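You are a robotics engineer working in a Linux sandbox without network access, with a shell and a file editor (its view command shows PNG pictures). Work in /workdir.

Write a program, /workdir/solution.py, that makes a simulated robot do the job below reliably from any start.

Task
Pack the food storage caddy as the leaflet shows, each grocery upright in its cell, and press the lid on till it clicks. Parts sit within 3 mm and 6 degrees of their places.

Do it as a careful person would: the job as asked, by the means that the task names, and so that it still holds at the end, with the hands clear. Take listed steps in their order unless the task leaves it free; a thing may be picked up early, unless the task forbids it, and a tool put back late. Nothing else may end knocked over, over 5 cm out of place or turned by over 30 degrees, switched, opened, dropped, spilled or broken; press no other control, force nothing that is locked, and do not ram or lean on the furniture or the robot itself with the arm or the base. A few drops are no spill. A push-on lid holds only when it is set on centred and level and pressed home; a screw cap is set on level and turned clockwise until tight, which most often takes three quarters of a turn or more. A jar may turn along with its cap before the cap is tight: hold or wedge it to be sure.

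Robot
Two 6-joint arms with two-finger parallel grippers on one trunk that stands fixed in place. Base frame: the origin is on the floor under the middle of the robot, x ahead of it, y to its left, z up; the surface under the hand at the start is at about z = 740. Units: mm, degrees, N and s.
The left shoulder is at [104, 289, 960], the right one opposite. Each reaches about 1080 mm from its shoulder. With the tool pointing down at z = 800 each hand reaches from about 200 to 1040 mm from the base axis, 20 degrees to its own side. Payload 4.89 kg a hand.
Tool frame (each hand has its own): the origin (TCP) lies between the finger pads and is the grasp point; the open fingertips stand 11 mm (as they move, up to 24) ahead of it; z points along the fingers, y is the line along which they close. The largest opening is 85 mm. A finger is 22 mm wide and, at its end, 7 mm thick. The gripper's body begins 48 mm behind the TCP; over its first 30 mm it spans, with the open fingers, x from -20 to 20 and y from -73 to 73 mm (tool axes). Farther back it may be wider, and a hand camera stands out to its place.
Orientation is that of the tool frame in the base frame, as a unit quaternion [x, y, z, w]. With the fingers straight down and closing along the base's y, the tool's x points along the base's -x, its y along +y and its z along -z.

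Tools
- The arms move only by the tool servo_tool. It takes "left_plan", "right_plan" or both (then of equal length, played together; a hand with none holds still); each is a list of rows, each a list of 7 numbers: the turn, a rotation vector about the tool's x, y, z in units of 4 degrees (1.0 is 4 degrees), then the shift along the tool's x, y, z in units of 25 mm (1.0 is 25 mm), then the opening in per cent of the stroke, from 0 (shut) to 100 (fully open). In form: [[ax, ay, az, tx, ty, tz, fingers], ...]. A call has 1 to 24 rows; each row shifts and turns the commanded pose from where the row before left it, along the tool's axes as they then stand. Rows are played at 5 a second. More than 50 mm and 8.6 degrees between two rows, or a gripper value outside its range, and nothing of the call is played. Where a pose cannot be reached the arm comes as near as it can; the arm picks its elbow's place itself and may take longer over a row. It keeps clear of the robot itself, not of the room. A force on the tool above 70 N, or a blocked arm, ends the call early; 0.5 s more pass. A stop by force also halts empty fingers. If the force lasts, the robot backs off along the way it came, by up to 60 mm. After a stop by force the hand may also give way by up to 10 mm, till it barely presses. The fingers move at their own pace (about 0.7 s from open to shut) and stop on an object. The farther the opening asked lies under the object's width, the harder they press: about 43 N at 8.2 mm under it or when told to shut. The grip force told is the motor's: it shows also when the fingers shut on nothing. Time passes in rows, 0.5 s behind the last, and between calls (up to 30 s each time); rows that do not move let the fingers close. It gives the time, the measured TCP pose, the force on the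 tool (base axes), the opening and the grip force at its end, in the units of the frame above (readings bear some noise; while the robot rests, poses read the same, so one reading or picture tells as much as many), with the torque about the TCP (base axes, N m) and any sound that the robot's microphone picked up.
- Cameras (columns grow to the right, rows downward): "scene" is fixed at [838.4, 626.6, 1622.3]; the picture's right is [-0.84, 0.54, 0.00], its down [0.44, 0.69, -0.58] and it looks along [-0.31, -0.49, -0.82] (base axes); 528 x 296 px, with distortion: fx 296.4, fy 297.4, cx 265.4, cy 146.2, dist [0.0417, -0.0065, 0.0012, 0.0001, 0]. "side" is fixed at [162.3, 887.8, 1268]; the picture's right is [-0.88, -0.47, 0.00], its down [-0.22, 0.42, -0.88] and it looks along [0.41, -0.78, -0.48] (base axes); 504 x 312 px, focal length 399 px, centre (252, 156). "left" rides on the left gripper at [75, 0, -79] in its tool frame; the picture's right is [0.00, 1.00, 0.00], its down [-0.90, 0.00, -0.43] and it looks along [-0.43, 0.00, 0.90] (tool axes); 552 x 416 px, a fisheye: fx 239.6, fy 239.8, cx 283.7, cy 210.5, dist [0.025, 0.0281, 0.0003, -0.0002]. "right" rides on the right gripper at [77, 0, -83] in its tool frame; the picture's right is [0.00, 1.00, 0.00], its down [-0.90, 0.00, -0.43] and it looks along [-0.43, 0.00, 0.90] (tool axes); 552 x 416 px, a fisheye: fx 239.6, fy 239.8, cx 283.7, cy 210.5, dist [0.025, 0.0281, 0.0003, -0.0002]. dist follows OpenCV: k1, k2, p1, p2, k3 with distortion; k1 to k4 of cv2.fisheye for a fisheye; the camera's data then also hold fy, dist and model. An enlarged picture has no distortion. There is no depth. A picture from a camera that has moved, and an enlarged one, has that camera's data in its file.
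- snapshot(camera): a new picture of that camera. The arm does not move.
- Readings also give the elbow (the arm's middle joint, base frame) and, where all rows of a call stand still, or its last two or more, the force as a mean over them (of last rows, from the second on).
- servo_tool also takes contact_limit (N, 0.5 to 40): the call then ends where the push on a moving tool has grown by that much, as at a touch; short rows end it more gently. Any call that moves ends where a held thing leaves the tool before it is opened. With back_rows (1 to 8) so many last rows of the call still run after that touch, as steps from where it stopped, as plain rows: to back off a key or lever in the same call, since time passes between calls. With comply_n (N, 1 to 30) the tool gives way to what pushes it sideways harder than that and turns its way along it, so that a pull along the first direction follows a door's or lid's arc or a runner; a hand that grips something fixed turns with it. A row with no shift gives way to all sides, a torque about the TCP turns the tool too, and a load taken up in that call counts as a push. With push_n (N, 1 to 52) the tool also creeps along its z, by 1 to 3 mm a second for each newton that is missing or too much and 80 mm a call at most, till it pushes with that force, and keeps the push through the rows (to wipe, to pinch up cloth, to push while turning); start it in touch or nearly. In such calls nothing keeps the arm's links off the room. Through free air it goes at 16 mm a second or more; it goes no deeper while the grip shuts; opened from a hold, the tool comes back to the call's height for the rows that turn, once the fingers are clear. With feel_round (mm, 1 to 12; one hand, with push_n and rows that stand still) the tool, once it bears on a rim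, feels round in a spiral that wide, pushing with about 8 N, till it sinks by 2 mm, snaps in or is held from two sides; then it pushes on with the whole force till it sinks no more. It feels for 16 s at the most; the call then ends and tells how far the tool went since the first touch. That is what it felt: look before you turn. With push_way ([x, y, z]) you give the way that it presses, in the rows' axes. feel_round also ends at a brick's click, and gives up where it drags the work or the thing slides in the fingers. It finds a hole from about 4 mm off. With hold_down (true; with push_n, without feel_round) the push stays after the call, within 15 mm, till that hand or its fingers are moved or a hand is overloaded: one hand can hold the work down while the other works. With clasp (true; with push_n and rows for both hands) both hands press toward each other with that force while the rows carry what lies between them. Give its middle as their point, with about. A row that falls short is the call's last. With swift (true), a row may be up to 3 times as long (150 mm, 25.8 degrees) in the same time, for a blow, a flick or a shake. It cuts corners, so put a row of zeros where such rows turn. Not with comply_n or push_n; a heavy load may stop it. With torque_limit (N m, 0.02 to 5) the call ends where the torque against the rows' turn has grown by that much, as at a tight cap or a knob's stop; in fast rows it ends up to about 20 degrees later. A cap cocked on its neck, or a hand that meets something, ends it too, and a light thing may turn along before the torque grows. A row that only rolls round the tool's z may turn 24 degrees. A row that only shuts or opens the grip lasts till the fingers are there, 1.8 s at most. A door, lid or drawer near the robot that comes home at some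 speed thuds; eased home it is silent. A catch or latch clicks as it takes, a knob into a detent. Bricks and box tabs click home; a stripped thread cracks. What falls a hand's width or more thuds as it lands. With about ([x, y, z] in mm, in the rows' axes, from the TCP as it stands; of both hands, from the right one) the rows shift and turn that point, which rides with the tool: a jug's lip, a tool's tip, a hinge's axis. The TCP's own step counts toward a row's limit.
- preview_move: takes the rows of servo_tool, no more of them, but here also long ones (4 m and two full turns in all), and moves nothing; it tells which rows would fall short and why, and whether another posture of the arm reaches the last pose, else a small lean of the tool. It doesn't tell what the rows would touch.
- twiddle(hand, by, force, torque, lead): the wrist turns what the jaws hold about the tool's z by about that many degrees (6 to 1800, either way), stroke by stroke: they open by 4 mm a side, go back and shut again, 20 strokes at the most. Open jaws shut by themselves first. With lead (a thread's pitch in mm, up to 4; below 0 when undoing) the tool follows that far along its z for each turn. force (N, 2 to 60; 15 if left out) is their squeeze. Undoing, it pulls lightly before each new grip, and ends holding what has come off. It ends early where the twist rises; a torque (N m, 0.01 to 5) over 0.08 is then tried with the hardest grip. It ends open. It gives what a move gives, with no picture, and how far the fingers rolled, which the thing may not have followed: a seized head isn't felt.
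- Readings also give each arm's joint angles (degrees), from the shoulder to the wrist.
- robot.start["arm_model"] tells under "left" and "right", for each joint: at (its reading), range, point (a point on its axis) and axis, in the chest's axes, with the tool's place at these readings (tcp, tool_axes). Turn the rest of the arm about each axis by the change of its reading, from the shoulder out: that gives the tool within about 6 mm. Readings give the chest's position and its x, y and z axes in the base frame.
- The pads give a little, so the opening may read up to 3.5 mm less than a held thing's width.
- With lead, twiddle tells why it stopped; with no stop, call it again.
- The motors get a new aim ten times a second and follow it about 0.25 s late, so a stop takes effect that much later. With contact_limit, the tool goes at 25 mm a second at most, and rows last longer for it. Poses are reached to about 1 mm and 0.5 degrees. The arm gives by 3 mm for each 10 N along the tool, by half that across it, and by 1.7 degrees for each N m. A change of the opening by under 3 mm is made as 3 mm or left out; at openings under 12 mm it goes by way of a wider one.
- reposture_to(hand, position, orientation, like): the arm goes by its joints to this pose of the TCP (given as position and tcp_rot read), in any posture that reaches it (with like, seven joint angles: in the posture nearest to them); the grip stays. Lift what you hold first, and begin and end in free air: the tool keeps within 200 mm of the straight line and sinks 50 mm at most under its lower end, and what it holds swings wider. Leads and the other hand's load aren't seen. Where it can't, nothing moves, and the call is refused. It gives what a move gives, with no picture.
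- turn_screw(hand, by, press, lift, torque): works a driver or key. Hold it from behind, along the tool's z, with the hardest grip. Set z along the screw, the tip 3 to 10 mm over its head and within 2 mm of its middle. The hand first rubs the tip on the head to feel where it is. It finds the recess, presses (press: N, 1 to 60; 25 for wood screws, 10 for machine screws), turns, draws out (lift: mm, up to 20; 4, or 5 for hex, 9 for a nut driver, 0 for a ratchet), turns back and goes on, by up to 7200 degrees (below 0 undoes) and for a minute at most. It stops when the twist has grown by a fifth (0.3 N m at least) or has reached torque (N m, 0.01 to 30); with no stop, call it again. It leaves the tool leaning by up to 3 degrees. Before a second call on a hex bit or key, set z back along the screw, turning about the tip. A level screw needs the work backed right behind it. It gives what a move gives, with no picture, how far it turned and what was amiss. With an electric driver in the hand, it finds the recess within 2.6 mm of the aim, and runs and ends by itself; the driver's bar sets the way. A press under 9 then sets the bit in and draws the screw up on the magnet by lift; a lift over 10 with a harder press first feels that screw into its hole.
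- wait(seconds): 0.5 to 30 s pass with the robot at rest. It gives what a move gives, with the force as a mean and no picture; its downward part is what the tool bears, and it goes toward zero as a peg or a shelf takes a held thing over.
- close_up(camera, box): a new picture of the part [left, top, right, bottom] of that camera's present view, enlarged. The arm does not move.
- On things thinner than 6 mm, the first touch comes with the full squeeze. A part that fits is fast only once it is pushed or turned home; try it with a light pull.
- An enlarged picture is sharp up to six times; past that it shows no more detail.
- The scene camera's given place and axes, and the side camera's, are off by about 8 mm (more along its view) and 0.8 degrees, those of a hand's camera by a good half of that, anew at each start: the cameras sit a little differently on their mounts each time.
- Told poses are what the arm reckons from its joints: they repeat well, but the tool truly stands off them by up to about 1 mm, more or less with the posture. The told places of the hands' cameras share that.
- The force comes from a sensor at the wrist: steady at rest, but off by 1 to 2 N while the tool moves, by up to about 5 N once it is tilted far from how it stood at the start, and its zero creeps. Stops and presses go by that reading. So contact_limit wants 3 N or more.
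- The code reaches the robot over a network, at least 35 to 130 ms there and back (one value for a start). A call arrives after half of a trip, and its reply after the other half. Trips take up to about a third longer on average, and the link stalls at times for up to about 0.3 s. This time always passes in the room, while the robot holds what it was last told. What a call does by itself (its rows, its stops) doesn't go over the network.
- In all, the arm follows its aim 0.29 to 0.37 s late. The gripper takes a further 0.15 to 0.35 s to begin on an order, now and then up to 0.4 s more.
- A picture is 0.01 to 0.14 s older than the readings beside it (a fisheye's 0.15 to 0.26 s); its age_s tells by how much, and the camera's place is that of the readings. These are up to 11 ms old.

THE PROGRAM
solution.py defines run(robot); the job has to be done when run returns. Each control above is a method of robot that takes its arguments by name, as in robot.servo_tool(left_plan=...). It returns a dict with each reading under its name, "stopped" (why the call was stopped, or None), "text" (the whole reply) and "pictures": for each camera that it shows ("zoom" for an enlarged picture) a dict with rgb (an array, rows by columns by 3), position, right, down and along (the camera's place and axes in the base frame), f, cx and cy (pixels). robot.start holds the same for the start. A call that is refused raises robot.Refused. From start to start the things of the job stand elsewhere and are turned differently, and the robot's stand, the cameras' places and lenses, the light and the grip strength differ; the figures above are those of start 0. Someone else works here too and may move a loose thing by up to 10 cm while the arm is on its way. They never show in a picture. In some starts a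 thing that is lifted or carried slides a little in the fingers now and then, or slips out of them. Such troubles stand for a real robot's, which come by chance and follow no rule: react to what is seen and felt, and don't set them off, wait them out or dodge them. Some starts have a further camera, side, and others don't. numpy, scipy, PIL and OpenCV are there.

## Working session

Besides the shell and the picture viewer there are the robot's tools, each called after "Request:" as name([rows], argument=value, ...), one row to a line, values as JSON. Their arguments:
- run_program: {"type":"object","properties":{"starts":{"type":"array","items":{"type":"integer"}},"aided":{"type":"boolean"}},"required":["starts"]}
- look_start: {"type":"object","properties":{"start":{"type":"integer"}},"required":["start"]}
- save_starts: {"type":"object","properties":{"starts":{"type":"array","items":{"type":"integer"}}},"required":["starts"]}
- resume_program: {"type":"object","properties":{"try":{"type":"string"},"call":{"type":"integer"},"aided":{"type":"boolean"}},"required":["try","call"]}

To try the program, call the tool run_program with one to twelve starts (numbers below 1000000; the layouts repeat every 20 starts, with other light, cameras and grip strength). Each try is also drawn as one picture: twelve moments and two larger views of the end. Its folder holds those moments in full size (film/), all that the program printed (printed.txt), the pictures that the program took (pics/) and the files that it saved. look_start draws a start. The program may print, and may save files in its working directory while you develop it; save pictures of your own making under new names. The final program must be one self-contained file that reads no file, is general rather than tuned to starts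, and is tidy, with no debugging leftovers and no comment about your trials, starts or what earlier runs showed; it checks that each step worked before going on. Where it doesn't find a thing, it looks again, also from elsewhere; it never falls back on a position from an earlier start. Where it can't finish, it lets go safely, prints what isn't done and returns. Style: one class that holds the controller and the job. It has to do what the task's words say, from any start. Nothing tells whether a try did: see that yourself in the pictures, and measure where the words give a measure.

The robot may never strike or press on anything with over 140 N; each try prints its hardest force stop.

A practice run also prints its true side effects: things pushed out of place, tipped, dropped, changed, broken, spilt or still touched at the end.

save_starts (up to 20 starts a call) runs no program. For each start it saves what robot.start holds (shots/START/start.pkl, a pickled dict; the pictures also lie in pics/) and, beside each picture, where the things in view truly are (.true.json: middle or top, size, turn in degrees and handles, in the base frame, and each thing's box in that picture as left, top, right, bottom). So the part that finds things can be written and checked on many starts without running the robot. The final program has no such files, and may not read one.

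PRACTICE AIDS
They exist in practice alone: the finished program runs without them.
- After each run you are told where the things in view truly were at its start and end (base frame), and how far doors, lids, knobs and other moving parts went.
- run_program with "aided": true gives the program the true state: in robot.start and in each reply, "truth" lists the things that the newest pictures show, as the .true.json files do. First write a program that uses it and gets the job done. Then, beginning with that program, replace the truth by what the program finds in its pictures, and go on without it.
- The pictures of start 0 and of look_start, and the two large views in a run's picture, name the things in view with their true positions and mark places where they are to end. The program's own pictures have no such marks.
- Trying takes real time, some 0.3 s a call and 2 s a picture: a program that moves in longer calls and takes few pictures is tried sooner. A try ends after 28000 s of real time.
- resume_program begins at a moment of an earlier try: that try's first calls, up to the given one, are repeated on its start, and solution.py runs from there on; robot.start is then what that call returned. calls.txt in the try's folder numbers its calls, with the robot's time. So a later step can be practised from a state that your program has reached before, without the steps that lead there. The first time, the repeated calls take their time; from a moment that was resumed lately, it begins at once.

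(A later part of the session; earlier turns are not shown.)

```bash
cd /workdir; mkdir -p dev v; cat > dev/summ.py <<'E'
import pickle, json, glob, numpy as np
for s in range(20):
    st=pickle.load(open(f'shots/{s}/start.pkl','rb'))
    th={}
    for c in ['scene','right','left','side']:
        try: t=json.load(open(f'shots/{s}/pics/000_{c}.true.json'))['things']
        except: continue
        for x in t: th[(x['name'],tuple(x['centre']))]=x
    print('==',s,list(st['pictures']),'L',st['left_position'],st['left_tcp_rot'],'R',st['right_position'],st['right_tcp_rot'],'chest',st['chest position'])
    for c in ['scene','side']:
        if c in st['pictures']: print('  ',c,st['pictures'][c]['position'],st['pictures'][c]['along'],st['pictures'][c]['f'])
    for k,x in sorted(th.items()):
        if 'sauce' in k[0]: continue
        print('    ',x['name'],x['centre'],x['size'],x['yaw'],x['tilt'],x['foot_top_z'], {a:b for a,b in x.items() if a not in('name','centre','size','yaw','tilt','foot_top_z','box')} or '')
E
python3 dev/summ.py
```

```text
== 0 ['scene', 'right', 'left', 'side'] L [600.9, 459.3, 1060.4] [0.0, 1.0, 0.0, 0.0] R [620.6, -104.3, 1024.1] [0.0, 1.0, 0.0, 0.0] chest [-0.0, 0.2, 960.0]
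   scene [ 838.4  626.6 1622.3] [-0.3134 -0.4857 -0.8161] 296.4
   side [ 162.3  887.8 1268. ] [ 0.4129 -0.7768 -0.4755] 398.8
     caddy lid [444.0, 375.0, 777.0] [212.0, 145.0, 74.0] 79.0 0 [740.0, 814.0] 
     long partition [741.0, 366.0, 780.0] [195.0, 3.0, 70.0] -100.0 3 [745.0, 815.0] 
     salsa jar [671.0, -156.0, 780.0] [52.0, 52.0, 80.0] -50.0 0 [740.0, 820.0] 
     salsa jar [758.0, -187.0, 780.0] [52.0, 52.0, 80.0] 96.0 0 [740.0, 820.0] 
     saltine stack [538.0, -113.0, 783.0] [49.0, 49.0, 86.0] 111.0 0 [740.0, 826.0] 
     saltine stack [639.0, 64.0, 783.0] [49.0, 49.0, 86.0] -75.0 0 [740.0, 826.0] 
     short partition [672.0, 378.0, 780.0] [128.0, 3.0, 70.0] -100.0 3 [745.0, 815.0] 
     short partition [707.0, 372.0, 780.0] [128.0, 3.0, 70.0] -100.0 3 [745.0, 815.0] 
     storage caddy [510.0, 126.0, 770.0] [204.0, 137.0, 60.0] -90.0 0 [740.0, 800.0] 
     tomato paste can [374.0, -102.0, 783.0] [52.0, 52.0, 86.0] -31.0 0 [740.0, 826.0] 
     tomato paste can [708.0, 162.0, 783.0] [52.0, 52.0, 86.0] 86.0 0 [740.0, 826.0] 
== 1 ['scene', 'right', 'left', 'side'] L [546.6, 327.3, 1065.0] [0.0, 1.0, 0.0, 0.0] R [543.3, -137.2, 1072.3] [0.0, 1.0, 0.0, 0.0] chest [0.0, 0.1, 960.0]
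   scene [ 865.8 -528.8 1600.1] [-0.2784  0.5327 -0.7992] 274.4
   side [  266.6 -1060.4  1423.9] [ 0.2988  0.8434 -0.4466] 428.6
     caddy lid [476.0, 326.0, 777.0] [212.0, 145.0, 74.0] -27.0 0 [740.0, 814.0] 
     long partition [775.0, 336.0, 780.0] [195.0, 3.0, 70.0] -71.0 3 [745.0, 815.0] 
     partition block [741.0, 325.0, 748.0] [210.0, 90.0, 17.0] -71.0 0 [740.0, 757.0] 
     price ticket [532.0, 497.0, 770.0] [48.0, 3.0, 46.0] -90.0 0 [747.0, 793.0] 
     salsa jar [549.0, -250.0, 780.0] [52.0, 52.0, 80.0] -13.0 0 [740.0, 820.0] 
     salsa jar [902.0, -237.0, 780.0] [52.0, 52.0, 80.0] 114.0 0 [740.0, 820.0] 
     saltine stack [595.0, -171.0, 783.0] [49.0, 49.0, 86.0] -94.0 0 [740.0, 826.0] 
     saltine stack [711.0, 91.0, 783.0] [49.0, 49.0, 86.0] -174.0 0 [740.0, 826.0] 
     short partition [709.0, 314.0, 780.0] [128.0, 3.0, 70.0] -71.0 3 [745.0, 815.0] 
     short partition [742.0, 325.0, 780.0] [128.0, 3.0, 70.0] -71.0 3 [745.0, 815.0] 
     storage caddy [529.0, 31.0, 770.0] [204.0, 137.0, 60.0] -27.0 0 [740.0, 800.0] 
     tomato paste can [782.0, -53.0, 783.0] [52.0, 52.0, 86.0] -156.0 0 [740.0, 826.0] 
     tomato paste can [805.0, -177.0, 783.0] [52.0, 52.0, 86.0] 112.0 0 [740.0, 826.0] 
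== 2 ['scene', 'right', 'left', 'side'] L [681.9, 294.4, 1007.8] [0.0, 1.0, 0.0, 0.0] R [506.8, -240.2, 1086.8] [0.001, 1.0, 0.001, 0.0] chest [0.1, 0.1, 960.0]
   scene [ -35.6 -887.6 1590.2] [ 0.4846  0.6194 -0.6177] 395.8
   side [  35.7  618.2 1176.3] [ 0.6534 -0.6642 -0.3631] 421.3
     caddy lid [437.0, 180.0, 777.0] [212.0, 145.0, 74.0] 88.0 0 [740.0, 814.0] 
     long partition [765.0, 233.0, 780.0] [195.0, 3.0, 70.0] -95.0 3 [745.0, 815.0] 
     partition block [728.0, 236.0, 748.0] [210.0, 90.0, 17.0] -95.0 0 [740.0, 757.0] 
     salsa jar [444.0, -322.0, 780.0] [52.0, 52.0, 80.0] 163.0 0 [740.0, 820.0] 
     salsa jar [743.0, -221.0, 780.0] [52.0, 52.0, 80.0] 91.0 0 [740.0, 820.0] 
     saltine stack [546.0, -266.0, 783.0] [49.0, 49.0, 86.0] 41.0 0 [740.0, 826.0] 
     saltine stack [670.0, -274.0, 783.0] [49.0, 49.0, 86.0] -19.0 0 [740.0, 826.0] 
     short partition [695.0, 239.0, 780.0] [128.0, 3.0, 70.0] -95.0 3 [745.0, 815.0] 
     short partition [730.0, 236.0, 780.0] [128.0, 3.0, 70.0] -95.0 3 [745.0, 815.0] 
     storage caddy [576.0, -38.0, 770.0] [204.0, 137.0, 60.0] -172.0 0 [740.0, 800.0] 
     tomato paste can [743.0, -376.0, 783.0] [52.0, 52.0, 86.0] -105.0 0 [740.0, 826.0] 
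     tomato paste can [755.0, -15.0, 783.0] [52.0, 52.0, 86.0] -28.0 0 [740.0, 826.0] 
== 3 ['scene', 'right', 'left', 'side'] L [642.1, 225.4, 990.6] [0.0, 1.0, 0.0, 0.0] R [607.9, -246.8, 1069.5] [0.0, 1.0, 0.0, 0.0] chest [-0.2, -0.1, 960.1]
   scene [ 258.1  700.7 1936.4] [ 0.293  -0.4799 -0.8269] 343.4
   side [ 106.3 -628.7 1286.9] [ 0.5944  0.6732 -0.4398] 428.6
     caddy lid [523.0, 304.0, 777.0] [212.0, 145.0, 74.0] -31.0 0 [740.0, 814.0] 
     long partition [796.0, 286.0, 780.0] [195.0, 3.0, 70.0] -101.0 3 [745.0, 815.0] 
     partition block [759.0, 293.0, 748.0] [210.0, 90.0, 17.0] -101.0 0 [740.0, 757.0] 
     salsa jar [497.0, 18.0, 780.0] [52.0, 52.0, 80.0] 49.0 0 [740.0, 820.0] 
     salsa jar [724.0, -133.0, 780.0] [52.0, 52.0, 80.0] -73.0 0 [740.0, 820.0] 
     saltine stack [516.0, -177.0, 783.0] [49.0, 49.0, 86.0] -167.0 0 [740.0, 826.0] 
     saltine stack [788.0, -327.0, 783.0] [49.0, 49.0, 86.0] 165.0 0 [740.0, 826.0] 
     sardine tin [562.0, -385.0, 750.0] [104.0, 56.0, 20.0] -2.0 0 [740.0, 760.0] 
     short partition [727.0, 300.0, 780.0] [128.0, 3.0, 70.0] -101.0 3 [745.0, 815.0] 
     short partition [761.0, 293.0, 780.0] [128.0, 3.0, 70.0] -101.0 3 [745.0, 815.0] 
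     storage caddy [671.0, 39.0, 770.0] [204.0, 137.0, 60.0] -17.0 0 [740.0, 800.0] 
     tomato paste can [621.0, -115.0, 783.0] [52.0, 52.0, 86.0] -7.0 0 [740.0, 826.0] 
     tomato paste can [681.0, -315.0, 783.0] [52.0, 52.0, 86.0] -29.0 0 [740.0, 826.0] 
== 4 ['scene', 'right', 'left', 'side'] L [665.5, 389.7, 1097.4] [0.001, 1.0, 0.001, -0.001] R [522.4, -203.1, 1043.0] [0.0, 1.0, 0.0, 0.001] chest [-0.0, -0.2, 960.1]
   scene [ -23.2  951.6 1637.3] [ 0.4375 -0.6022 -0.6678] 395.8
   side [ 376.   939.4 1168.5] [ 0.2184 -0.9047 -0.3657] 403.1
     caddy lid [459.0, 351.0, 777.0] [212.0, 145.0, 74.0] -52.0 0 [740.0, 814.0] 
     long partition [753.0, 330.0, 780.0] [195.0, 3.0, 70.0] -96.0 3 [745.0, 815.0] 
     partition block [717.0, 334.0, 748.0] [210.0, 90.0, 17.0] -96.0 0 [740.0, 757.0] 
     salsa jar [625.0, -68.0, 780.0] [52.0, 52.0, 80.0] 171.0 0 [740.0, 820.0] 
     salsa jar [668.0, -235.0, 780.0] [52.0, 52.0, 80.0] 43.0 0 [740.0, 820.0] 
     saltine stack [443.0, -83.0, 783.0] [49.0, 49.0, 86.0] -34.0 0 [740.0, 826.0] 
     saltine stack [532.0, -64.0, 783.0] [49.0, 49.0, 86.0] 127.0 0 [740.0, 826.0] 
     sardine tin [512.0, -335.0, 750.0] [104.0, 56.0, 20.0] -2.0 0 [740.0, 760.0] 
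     short partition [684.0, 337.0, 780.0] [128.0, 3.0, 70.0] -96.0 3 [745.0, 815.0] 
     short partition [718.0, 333.0, 780.0] [128.0, 3.0, 70.0] -96.0 3 [745.0, 815.0] 
     storage caddy [634.0, 131.0, 770.0] [204.0, 137.0, 60.0] 4.0 0 [740.0, 800.0] 
     tomato paste can [317.0, -27.0, 783.0] [52.0, 52.0, 86.0] -125.0 0 [740.0, 826.0] 
     tomato paste can [535.0, -156.0, 783.0] [52.0, 52.0, 86.0] 5.0 0 [740.0, 826.0] 
== 5 ['scene', 'right', 'left', 'side'] L [649.4, 263.1, 1058.0] [-0.001, 1.0, 0.0, -0.001] R [578.0, -222.9, 1073.5] [-0.001, 1.0, 0.0, -0.001] chest [0.1, -0.0, 960.3]
   scene [  74.  -908.9 1682.6] [ 0.3729  0.6789 -0.6325] 395.8
   side [ 258.2  837.4 1280.4] [ 0.2569 -0.8489 -0.462 ] 413.1
     caddy lid [500.0, 262.0, 777.0] [212.0, 145.0, 74.0] -71.0 0 [740.0, 814.0] 
     long partition [738.0, 246.0, 780.0] [195.0, 3.0, 70.0] -91.0 3 [745.0, 815.0] 
     partition block [702.0, 246.0, 748.0] [210.0, 90.0, 17.0] -91.0 0 [740.0, 757.0] 
     price ticket [532.0, 447.0, 770.0] [48.0, 3.0, 46.0] -90.0 0 [747.0, 793.0] 
     salsa jar [553.0, -310.0, 780.0] [52.0, 52.0, 80.0] 82.0 0 [740.0, 820.0] 
     salsa jar [739.0, -23.0, 780.0] [52.0, 52.0, 80.0] 23.0 0 [740.0, 820.0] 
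     saltine stack [396.0, -294.0, 783.0] [49.0, 49.0, 86.0] -87.0 0 [740.0, 826.0] 
     saltine stack [787.0, -155.0, 783.0] [49.0, 49.0, 86.0] -50.0 0 [740.0, 826.0] 
     short partition [668.0, 247.0, 780.0] [128.0, 3.0, 70.0] -91.0 3 [745.0, 815.0] 
     short partition [703.0, 246.0, 780.0] [128.0, 3.0, 70.0] -91.0 3 [745.0, 815.0] 
     storage caddy [528.0, -1.0, 770.0] [204.0, 137.0, 60.0] 95.0 0 [740.0, 800.0] 
     tomato paste can [638.0, -202.0, 783.0] [52.0, 52.0, 86.0] -156.0 0 [740.0, 826.0] 
     tomato paste can [742.0, -282.0, 783.0] [52.0, 52.0, 86.0] 79.0 0 [740.0, 826.0] 
== 6 ['scene', 'right', 'left', 'side'] L [654.0, 308.6, 1084.2] [0.0, 1.0, 0.0, 0.0] R [609.2, -210.1, 1000.9] [0.0, 1.0, 0.0, 0.0] chest [0.1, 0.1, 959.9]
   scene [ 970.5 -652.5 1472.7] [-0.3946  0.6162 -0.6816] 288.7
   side [ 121.4 1084.  1250.2] [ 0.4293 -0.8533 -0.2959] 428.6
     caddy lid [601.0, 270.0, 777.0] [212.0, 145.0, 74.0] -168.0 0 [740.0, 814.0] 
     long partition [904.0, 226.0, 780.0] [195.0, 3.0, 70.0] -89.0 3 [745.0, 815.0] 
     price ticket [632.0, 447.0, 770.0] [48.0, 3.0, 46.0] -90.0 0 [747.0, 793.0] 
     salsa jar [573.0, -180.0, 780.0] [52.0, 52.0, 80.0] 75.0 0 [740.0, 820.0] 
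     salsa jar [692.0, -253.0, 780.0] [52.0, 52.0, 80.0] 144.0 0 [740.0, 820.0] 
     saltine stack [597.0, -339.0, 783.0] [49.0, 49.0, 86.0] -75.0 0 [740.0, 826.0] 
     saltine stack [626.0, 9.0, 783.0] [49.0, 49.0, 86.0] 6.0 0 [740.0, 826.0] 
     sardine tin [662.0, -435.0, 750.0] [104.0, 56.0, 20.0] -2.0 0 [740.0, 760.0] 
     short partition [834.0, 225.0, 780.0] [128.0, 3.0, 70.0] -89.0 3 [745.0, 815.0] 
     short partition [869.0, 226.0, 780.0] [128.0, 3.0, 70.0] -89.0 3 [745.0, 815.0] 
     storage caddy [800.0, -71.0, 770.0] [204.0, 137.0, 60.0] -99.0 0 [740.0, 800.0] 
     tomato paste can [684.0, 111.0, 783.0] [52.0, 52.0, 86.0] -156.0 0 [740.0, 826.0] 
     tomato paste can [922.0, -266.0, 783.0] [52.0, 52.0, 86.0] -63.0 0 [740.0, 826.0] 
== 7 ['scene', 'right', 'left', 'side'] L [626.1, 146.8, 1079.7] [0.0, 1.0, 0.0, 0.0] R [592.7, -329.1, 1074.6] [-0.001, 1.0, 0.0, 0.0] chest [0.3, -0.1, 959.7]
   scene [ 340.7  692.4 1443.3] [ 0.1332 -0.7321 -0.668 ] 359.5
   side [ 383.5 -886.9 1276.1] [ 0.1077  0.8818 -0.4593] 428.6
     caddy lid [435.0, 209.0, 777.0] [212.0, 145.0, 74.0] -98.0 0 [740.0, 814.0] 
     long partition [728.0, 180.0, 780.0] [195.0, 3.0, 70.0] -72.0 3 [745.0, 815.0] 
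     partition block [693.0, 169.0, 748.0] [210.0, 90.0, 17.0] -72.0 0 [740.0, 757.0] 
     salsa jar [617.0, -24.0, 780.0] [52.0, 52.0, 80.0] 50.0 0 [740.0, 820.0] 
     salsa jar [727.0, -133.0, 780.0] [52.0, 52.0, 80.0] -165.0 0 [740.0, 820.0] 
     saltine stack [420.0, -249.0, 783.0] [49.0, 49.0, 86.0] -7.0 0 [740.0, 826.0] 
     saltine stack [615.0, -127.0, 783.0] [49.0, 49.0, 86.0] -108.0 0 [740.0, 826.0] 
     sardine tin [512.0, -485.0, 750.0] [104.0, 56.0, 20.0] -2.0 0 [740.0, 760.0] 
     short partition [661.0, 159.0, 780.0] [128.0, 3.0, 70.0] -72.0 3 [745.0, 815.0] 
     short partition [695.0, 170.0, 780.0] [128.0, 3.0, 70.0] -72.0 3 [745.0, 815.0] 
     storage caddy [401.0, -64.0, 770.0] [204.0, 137.0, 60.0] -94.0 0 [740.0, 800.0] 
     tomato paste can [482.0, -362.0, 783.0] [52.0, 52.0, 86.0] -73.0 0 [740.0, 826.0] 
     tomato paste can [696.0, -388.0, 783.0] [52.0, 52.0, 86.0] -153.0 0 [740.0, 826.0] 
== 8 ['scene', 'right', 'left', 'side'] L [673.7, 202.8, 990.0] [0.0, 1.0, 0.0, 0.001] R [668.8, -381.6, 990.0] [0.0, 1.0, 0.0, 0.0] chest [0.2, 0.0, 960.0]
   scene [ 210.1  311.5 1693. ] [ 0.3586 -0.4468 -0.8196] 395.8
   side [  417.1 -1014.4  1109.9] [ 0.1813  0.9529 -0.2431] 428.6
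     caddy lid [453.0, 113.0, 777.0] [212.0, 145.0, 74.0] -150.0 0 [740.0, 814.0] 
     long partition [798.0, 154.0, 780.0] [195.0, 3.0, 70.0] -97.0 3 [745.0, 815.0] 
     partition block [762.0, 159.0, 748.0] [210.0, 90.0, 17.0] -97.0 0 [740.0, 757.0] 
     price ticket [532.0, 347.0, 770.0] [48.0, 3.0, 46.0] -90.0 0 [747.0, 793.0] 
     salsa jar [436.0, -184.0, 780.0] [52.0, 52.0, 80.0] 57.0 0 [740.0, 820.0] 
     salsa jar [448.0, -92.0, 780.0] [52.0, 52.0, 80.0] 84.0 0 [740.0, 820.0] 
     saltine stack [514.0, -352.0, 783.0] [49.0, 49.0, 86.0] 169.0 0 [740.0, 826.0] 
     saltine stack [703.0, -313.0, 783.0] [49.0, 49.0, 86.0] 120.0 0 [740.0, 826.0] 
     short partition [729.0, 164.0, 780.0] [128.0, 3.0, 70.0] -97.0 3 [745.0, 815.0] 
     short partition [764.0, 159.0, 780.0] [128.0, 3.0, 70.0] -97.0 3 [745.0, 815.0] 
     storage caddy [616.0, -135.0, 770.0] [204.0, 137.0, 60.0] -104.0 0 [740.0, 800.0] 
     tomato paste can [775.0, -207.0, 783.0] [52.0, 52.0, 86.0] 159.0 0 [740.0, 826.0] 
     tomato paste can [784.0, -450.0, 783.0] [52.0, 52.0, 86.0] -165.0 0 [740.0, 826.0] 
== 9 ['scene', 'right', 'left', 'side'] L [660.4, 326.9, 998.2] [0.0, 1.0, 0.0, 0.0] R [662.4, -246.5, 1021.4] [0.0, 1.0, 0.0, 0.0] chest [0.1, -0.0, 960.1]
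   scene [ 266.3 -727.8 1403.3] [ 0.3944  0.6907 -0.6062] 395.8
   side [ -62.  1006.1 1334. ] [ 0.5597 -0.7445 -0.3639] 428.6
     caddy lid [497.0, 235.0, 777.0] [212.0, 145.0, 74.0] -176.0 0 [740.0, 814.0] 
     long partition [806.0, 287.0, 780.0] [195.0, 3.0, 70.0] -86.0 3 [745.0, 815.0] 
     partition block [769.0, 285.0, 748.0] [210.0, 90.0, 17.0] -86.0 0 [740.0, 757.0] 
     price ticket [532.0, 447.0, 770.0] [48.0, 3.0, 46.0] -90.0 0 [747.0, 793.0] 
     salsa jar [688.0, -208.0, 780.0] [52.0, 52.0, 80.0] -28.0 0 [740.0, 820.0] 
     salsa jar [802.0, -368.0, 780.0] [52.0, 52.0, 80.0] 83.0 0 [740.0, 820.0] 
     saltine stack [534.0, -198.0, 783.0] [49.0, 49.0, 86.0] -172.0 0 [740.0, 826.0] 
     saltine stack [582.0, -346.0, 783.0] [49.0, 49.0, 86.0] 115.0 0 [740.0, 826.0] 
     short partition [736.0, 282.0, 780.0] [128.0, 3.0, 70.0] -86.0 3 [745.0, 815.0] 
     short partition [771.0, 285.0, 780.0] [128.0, 3.0, 70.0] -86.0 3 [745.0, 815.0] 
     storage caddy [582.0, -8.0, 770.0] [204.0, 137.0, 60.0] -99.0 0 [740.0, 800.0] 
     tomato paste can [431.0, 9.0, 783.0] [52.0, 52.0, 86.0] 145.0 0 [740.0, 826.0] 
     tomato paste can [772.0, 25.0, 783.0] [52.0, 52.0, 86.0] -75.0 0 [740.0, 826.0] 
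== 10 ['scene', 'right', 'left', 'side'] L [530.1, 364.8, 1019.7] [0.0, 1.0, 0.0, 0.0] R [531.0, -180.0, 1003.6] [0.0, 1.0, 0.0, 0.0] chest [0.1, 0.0, 959.9]
   scene [ 185.6 1015.5 2269. ] [ 0.2267 -0.5139 -0.8274] 395.8
   side [  38.8  759.5 1238.1] [ 0.5877 -0.6999 -0.4059] 417.1
     caddy lid [595.0, 348.0, 777.0] [212.0, 145.0, 74.0] 62.0 0 [740.0, 814.0] 
     long partition [899.0, 333.0, 780.0] [195.0, 3.0, 70.0] -93.0 3 [745.0, 815.0] 
     price ticket [632.0, 547.0, 770.0] [48.0, 3.0, 46.0] -90.0 0 [747.0, 793.0] 
     price ticket [632.0, 625.0, 770.0] [48.0, 3.0, 46.0] -90.0 0 [747.0, 793.0] 
     salsa jar [741.0, -149.0, 780.0] [52.0, 52.0, 80.0] 157.0 0 [740.0, 820.0] 
     salsa jar [814.0, -27.0, 780.0] [52.0, 52.0, 80.0] -43.0 0 [740.0, 820.0] 
     saltine stack [499.0, -132.0, 783.0] [49.0, 49.0, 86.0] -43.0 0 [740.0, 826.0] 
     saltine stack [645.0, -227.0, 783.0] [49.0, 49.0, 86.0] -78.0 0 [740.0, 826.0] 
     sardine tin [662.0, -335.0, 750.0] [104.0, 56.0, 20.0] -2.0 0 [740.0, 760.0] 
     short partition [829.0, 337.0, 780.0] [128.0, 3.0, 70.0] -93.0 3 [745.0, 815.0] 
     short partition [864.0, 335.0, 780.0] [128.0, 3.0, 70.0] -93.0 3 [745.0, 815.0] 
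     storage caddy [742.0, 109.0, 770.0] [204.0, 137.0, 60.0] -9.0 0 [740.0, 800.0] 
     tomato paste can [607.0, -37.0, 783.0] [52.0, 52.0, 86.0] -102.0 0 [740.0, 826.0] 
     tomato paste can [836.0, -254.0, 783.0] [52.0, 52.0, 86.0] 106.0 0 [740.0, 826.0] Traceback (most recent call last):
  File "/workdir/dev/summ.py", line 14, in <module>
    print('    ',x['name'],x['centre'],x['size'],x['yaw'],x['tilt'],x['foot_top_z'], {a:b for a,b in x.items() if a not in('name','centre','size','yaw','tilt','foot_top_z','box')} or '')
                                       ~^^^^^^^^
KeyError: 'size'
```

```bash
cd /workdir; cat > dev/summ.py <<'E'
import pickle, json, glob, numpy as np,sys
for s in range(10,20):
    st=pickle.load(open(f'shots/{s}/start.pkl','rb'))
    th={}
    for c in ['scene','right','left','side']:
        try: t=json.load(open(f'shots/{s}/pics/000_{c}.true.json'))['things']
        except: continue
        for x in t: th[(x['name'],tuple(x.get('centre',[0])))]=x
    print('==',s,list(st['pictures']),'L',st['left_position'],'R',st['right_position'])
    for k,x in sorted(th.items()):
        if 'sauce' in k[0] or 'price' in k[0] or 'short' in k[0]: continue
        if 'size' not in x: print('    ',x); continue
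        print('    ',x['name'],x['centre'],x['size'],x['yaw'])
E
python3 dev/summ.py
python3 - <<'E'
import cv2, numpy as np
for cam in ['right','left','scene']:
    ims=[cv2.imread(f'/workdir/shots/{s}/pics/000_{cam}.png') for s in range(12)]
    cv2.imwrite(f'/workdir/v/all_{cam}.png',np.vstack([np.hstack(ims[i*3:i*3+3]) for i in range(4)]))
E
```

```text
== 10 ['scene', 'right', 'left', 'side'] L [530.1, 364.8, 1019.7] R [531.0, -180.0, 1003.6]
     caddy lid [595.0, 348.0, 777.0] [212.0, 145.0, 74.0] 62.0
     long partition [899.0, 333.0, 780.0] [195.0, 3.0, 70.0] -93.0
     salsa jar [741.0, -149.0, 780.0] [52.0, 52.0, 80.0] 157.0
     salsa jar [814.0, -27.0, 780.0] [52.0, 52.0, 80.0] -43.0
     saltine stack [499.0, -132.0, 783.0] [49.0, 49.0, 86.0] -43.0
     saltine stack [645.0, -227.0, 783.0] [49.0, 49.0, 86.0] -78.0
     sardine tin [662.0, -335.0, 750.0] [104.0, 56.0, 20.0] -2.0
     storage caddy [742.0, 109.0, 770.0] [204.0, 137.0, 60.0] -9.0
     tomato paste can [607.0, -37.0, 783.0] [52.0, 52.0, 86.0] -102.0
     tomato paste can [836.0, -254.0, 783.0] [52.0, 52.0, 86.0] 106.0
     {'name': 'yellow mailer left inner wall', 'centre': [514.0, -436.0, 741.0], 'handles': [[514.0, -413.0, 741.0]], 'moves': 'turns', 'axis': [1.0, 0.0, 0.0], 'pivot': [514.0, -467.0, 741.0], 'now': 0.0, 'shut_open': [90.0, 0.0], 'box': [361, 136, 403, 151]}
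== 11 ['scene', 'right', 'left', 'side'] L [598.1, 104.5, 1044.1] R [572.1, -333.9, 1017.8]
     caddy lid [529.0, 116.0, 777.0] [212.0, 145.0, 74.0] -143.0
     long partition [843.0, 112.0, 780.0] [195.0, 3.0, 70.0] -86.0
     partition block [807.0, 110.0, 748.0] [210.0, 90.0, 17.0] -86.0
     salsa jar [582.0, -343.0, 780.0] [52.0, 52.0, 80.0] -112.0
     salsa jar [836.0, -453.0, 780.0] [52.0, 52.0, 80.0] 7.0
     saltine stack [743.0, -441.0, 783.0] [49.0, 49.0, 86.0] 48.0
     saltine stack [746.0, -204.0, 783.0] [49.0, 49.0, 86.0] 172.0
     sardine tin [612.0, -535.0, 750.0] [104.0, 56.0, 20.0] -2.0
     storage caddy [536.0, -179.0, 770.0] [204.0, 137.0, 60.0] 82.0
     tomato paste can [737.0, -65.0, 783.0] [52.0, 52.0, 86.0] 47.0
     tomato paste can [745.0, -315.0, 783.0] [52.0, 52.0, 86.0] 14.0
== 12 ['scene', 'right', 'left', 'side'] L [545.1, 242.0, 1039.2] R [674.9, -276.4, 1033.7]
     caddy lid [531.0, 251.0, 777.0] [212.0, 145.0, 74.0] -116.0
     long partition [797.0, 220.0, 780.0] [195.0, 3.0, 70.0] -100.0
     partition block [761.0, 226.0, 748.0] [210.0, 90.0, 17.0] -100.0
     salsa jar [561.0, 46.0, 780.0] [52.0, 52.0, 80.0] 121.0
     salsa jar [692.0, -276.0, 780.0] [52.0, 52.0, 80.0] -16.0
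     saltine stack [664.0, -137.0, 783.0] [49.0, 49.0, 86.0] 157.0
     saltine stack [795.0, -305.0, 783.0] [49.0, 49.0, 86.0] 13.0
     sardine tin [612.0, -385.0, 750.0] [104.0, 56.0, 20.0] -2.0
     storage caddy [740.0, 21.0, 770.0] [204.0, 137.0, 60.0] -178.0
     tomato paste can [566.0, -217.0, 783.0] [52.0, 52.0, 86.0] 74.0
     tomato paste can [771.0, -160.0, 783.0] [52.0, 52.0, 86.0] 2.0
== 13 ['scene', 'right', 'left', 'side'] L [659.6, 288.9, 1067.1] R [663.2, -324.6, 1031.0]
     caddy lid [392.0, 234.0, 777.0] [212.0, 145.0, 74.0] -98.0
     long partition [726.0, 264.0, 780.0] [195.0, 3.0, 70.0] -85.0
     partition block [690.0, 261.0, 748.0] [210.0, 90.0, 17.0] -85.0
     salsa jar [454.0, -155.0, 780.0] [52.0, 52.0, 80.0] 100.0
     salsa jar [698.0, 23.0, 780.0] [52.0, 52.0, 80.0] 147.0
     saltine stack [692.0, -237.0, 783.0] [49.0, 49.0, 86.0] 118.0
     saltine stack [698.0, -61.0, 783.0] [49.0, 49.0, 86.0] 165.0
     sardine tin [512.0, -435.0, 750.0] [104.0, 56.0, 20.0] -2.0
     storage caddy [519.0, 13.0, 770.0] [204.0, 137.0, 60.0] 174.0
     tomato paste can [376.0, -231.0, 783.0] [52.0, 52.0, 86.0] -76.0
     tomato paste can [563.0, -190.0, 783.0] [52.0, 52.0, 86.0] -150.0
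== 14 ['scene', 'right', 'left', 'side'] L [671.9, 299.1, 1079.6] R [543.3, -275.6, 1042.2]
     caddy lid [520.0, 227.0, 777.0] [212.0, 145.0, 74.0] -88.0
     long partition [761.0, 96.0, 780.0] [195.0, 3.0, 70.0] -86.0
     salsa jar [687.0, -100.0, 780.0] [52.0, 52.0, 80.0] 73.0
     salsa jar [763.0, -316.0, 780.0] [52.0, 52.0, 80.0] -59.0
     saltine stack [333.0, -211.0, 783.0] [49.0, 49.0, 86.0] -121.0
     saltine stack [406.0, -109.0, 783.0] [49.0, 49.0, 86.0] -44.0
     storage caddy [551.0, -45.0, 770.0] [204.0, 137.0, 60.0] -91.0
     tomato paste can [397.0, -19.0, 783.0] [52.0, 52.0, 86.0] 3.0
     tomato paste can [446.0, -201.0, 783.0] [52.0, 52.0, 86.0] 7.0
== 15 ['scene', 'right', 'left', 'side'] L [630.7, 387.7, 1070.5] R [550.6, -107.4, 1083.7]
     caddy lid [610.0, 315.0, 777.0] [212.0, 145.0, 74.0] -165.0
     long partition [910.0, 332.0, 780.0] [195.0, 3.0, 70.0] -87.0
     salsa jar [801.0, -43.0, 780.0] [52.0, 52.0, 80.0] -95.0
     salsa jar [829.0, -303.0, 780.0] [52.0, 52.0, 80.0] 107.0
     saltine stack [524.0, 70.0, 783.0] [49.0, 49.0, 86.0] -43.0
     saltine stack [588.0, -133.0, 783.0] [49.0, 49.0, 86.0] -77.0
     storage caddy [777.0, 124.0, 770.0] [204.0, 137.0, 60.0] 176.0
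     tomato paste can [721.0, -203.0, 783.0] [52.0, 52.0, 86.0] 23.0
     tomato paste can [830.0, -190.0, 783.0] [52.0, 52.0, 86.0] 14.0
== 16 ['scene', 'right', 'left', 'side'] L [698.2, 350.1, 1032.4] R [693.5, -321.3, 1031.6]
     caddy lid [431.0, 290.0, 777.0] [212.0, 145.0, 74.0] 149.0
     long partition [762.0, 328.0, 780.0] [195.0, 3.0, 70.0] -91.0
     partition block [726.0, 329.0, 748.0] [210.0, 90.0, 17.0] -91.0
     salsa jar [377.0, -173.0, 780.0] [52.0, 52.0, 80.0] 117.0
     salsa jar [823.0, -223.0, 780.0] [52.0, 52.0, 80.0] 167.0
     saltine stack [714.0, -90.0, 783.0] [49.0, 49.0, 86.0] 1.0
     saltine stack [719.0, -220.0, 783.0] [49.0, 49.0, 86.0] -110.0
     storage caddy [543.0, 1.0, 770.0] [204.0, 137.0, 60.0] -82.0
     tomato paste can [489.0, -168.0, 783.0] [52.0, 52.0, 86.0] -71.0
     tomato paste can [627.0, -185.0, 783.0] [52.0, 52.0, 86.0] 45.0
== 17 ['scene', 'right', 'left', 'side'] L [620.8, 295.8, 1049.7] R [621.8, -213.2, 1073.2]
     caddy lid [647.0, 210.0, 777.0] [212.0, 145.0, 74.0] 37.0
     long partition [906.0, 247.0, 780.0] [195.0, 3.0, 70.0] -89.0
     salsa jar [673.0, -225.0, 780.0] [52.0, 52.0, 80.0] 49.0
     salsa jar [875.0, -92.0, 780.0] [52.0, 52.0, 80.0] 77.0
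     saltine stack [790.0, -204.0, 783.0] [49.0, 49.0, 86.0] 21.0
     saltine stack [803.0, -15.0, 783.0] [49.0, 49.0, 86.0] -25.0
     storage caddy [608.0, -22.0, 770.0] [204.0, 137.0, 60.0] -10.0
     tomato paste can [467.0, -216.0, 783.0] [52.0, 52.0, 86.0] 40.0
     tomato paste can [579.0, -334.0, 783.0] [52.0, 52.0, 86.0] 44.0
== 18 ['scene', 'right', 'left', 'side'] L [506.8, 240.2, 1072.8] R [597.0, -150.4, 1022.5]
     caddy lid [569.0, 245.0, 777.0] [212.0, 145.0, 74.0] 139.0
     long partition [805.0, 283.0, 780.0] [195.0, 3.0, 70.0] -96.0
     salsa jar [658.0, -335.0, 780.0] [52.0, 52.0, 80.0] -132.0
     salsa jar [731.0, -130.0, 780.0] [52.0, 52.0, 80.0] -71.0
     saltine stack [406.0, -11.0, 783.0] [49.0, 49.0, 86.0] 168.0
     saltine stack [642.0, -139.0, 783.0] [49.0, 49.0, 86.0] 134.0
     sardine tin [562.0, -435.0, 750.0] [104.0, 56.0, 20.0] -2.0
     storage caddy [678.0, 5.0, 770.0] [204.0, 137.0, 60.0] 174.0
     tomato paste can [508.0, 48.0, 783.0] [52.0, 52.0, 86.0] 114.0
     tomato paste can [813.0, -272.0, 783.0] [52.0, 52.0, 86.0] 55.0
== 19 ['scene', 'right', 'left', 'side'] L [651.8, 393.3, 1052.4] R [527.9, -189.0, 1005.4]
     caddy lid [511.0, 350.0, 777.0] [212.0, 145.0, 74.0] -137.0
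     long partition [818.0, 365.0, 780.0] [195.0, 3.0, 70.0] -96.0
     partition block [782.0, 368.0, 748.0] [210.0, 90.0, 17.0] -96.0
     salsa jar [511.0, -172.0, 780.0] [52.0, 52.0, 80.0] -18.0
     salsa jar [648.0, -177.0, 780.0] [52.0, 52.0, 80.0] 80.0
     saltine stack [767.0, 113.0, 783.0] [49.0, 49.0, 86.0] 172.0
     saltine stack [773.0, -66.0, 783.0] [49.0, 49.0, 86.0] -28.0
     sardine tin [612.0, -335.0, 750.0] [104.0, 56.0, 20.0] -2.0
     storage caddy [645.0, 97.0, 770.0] [204.0, 137.0, 60.0] -90.0
     tomato paste can [490.0, -42.0, 783.0] [52.0, 52.0, 86.0] -46.0
     tomato paste can [797.0, -258.0, 783.0] [52.0, 52.0, 86.0] -60.0
```

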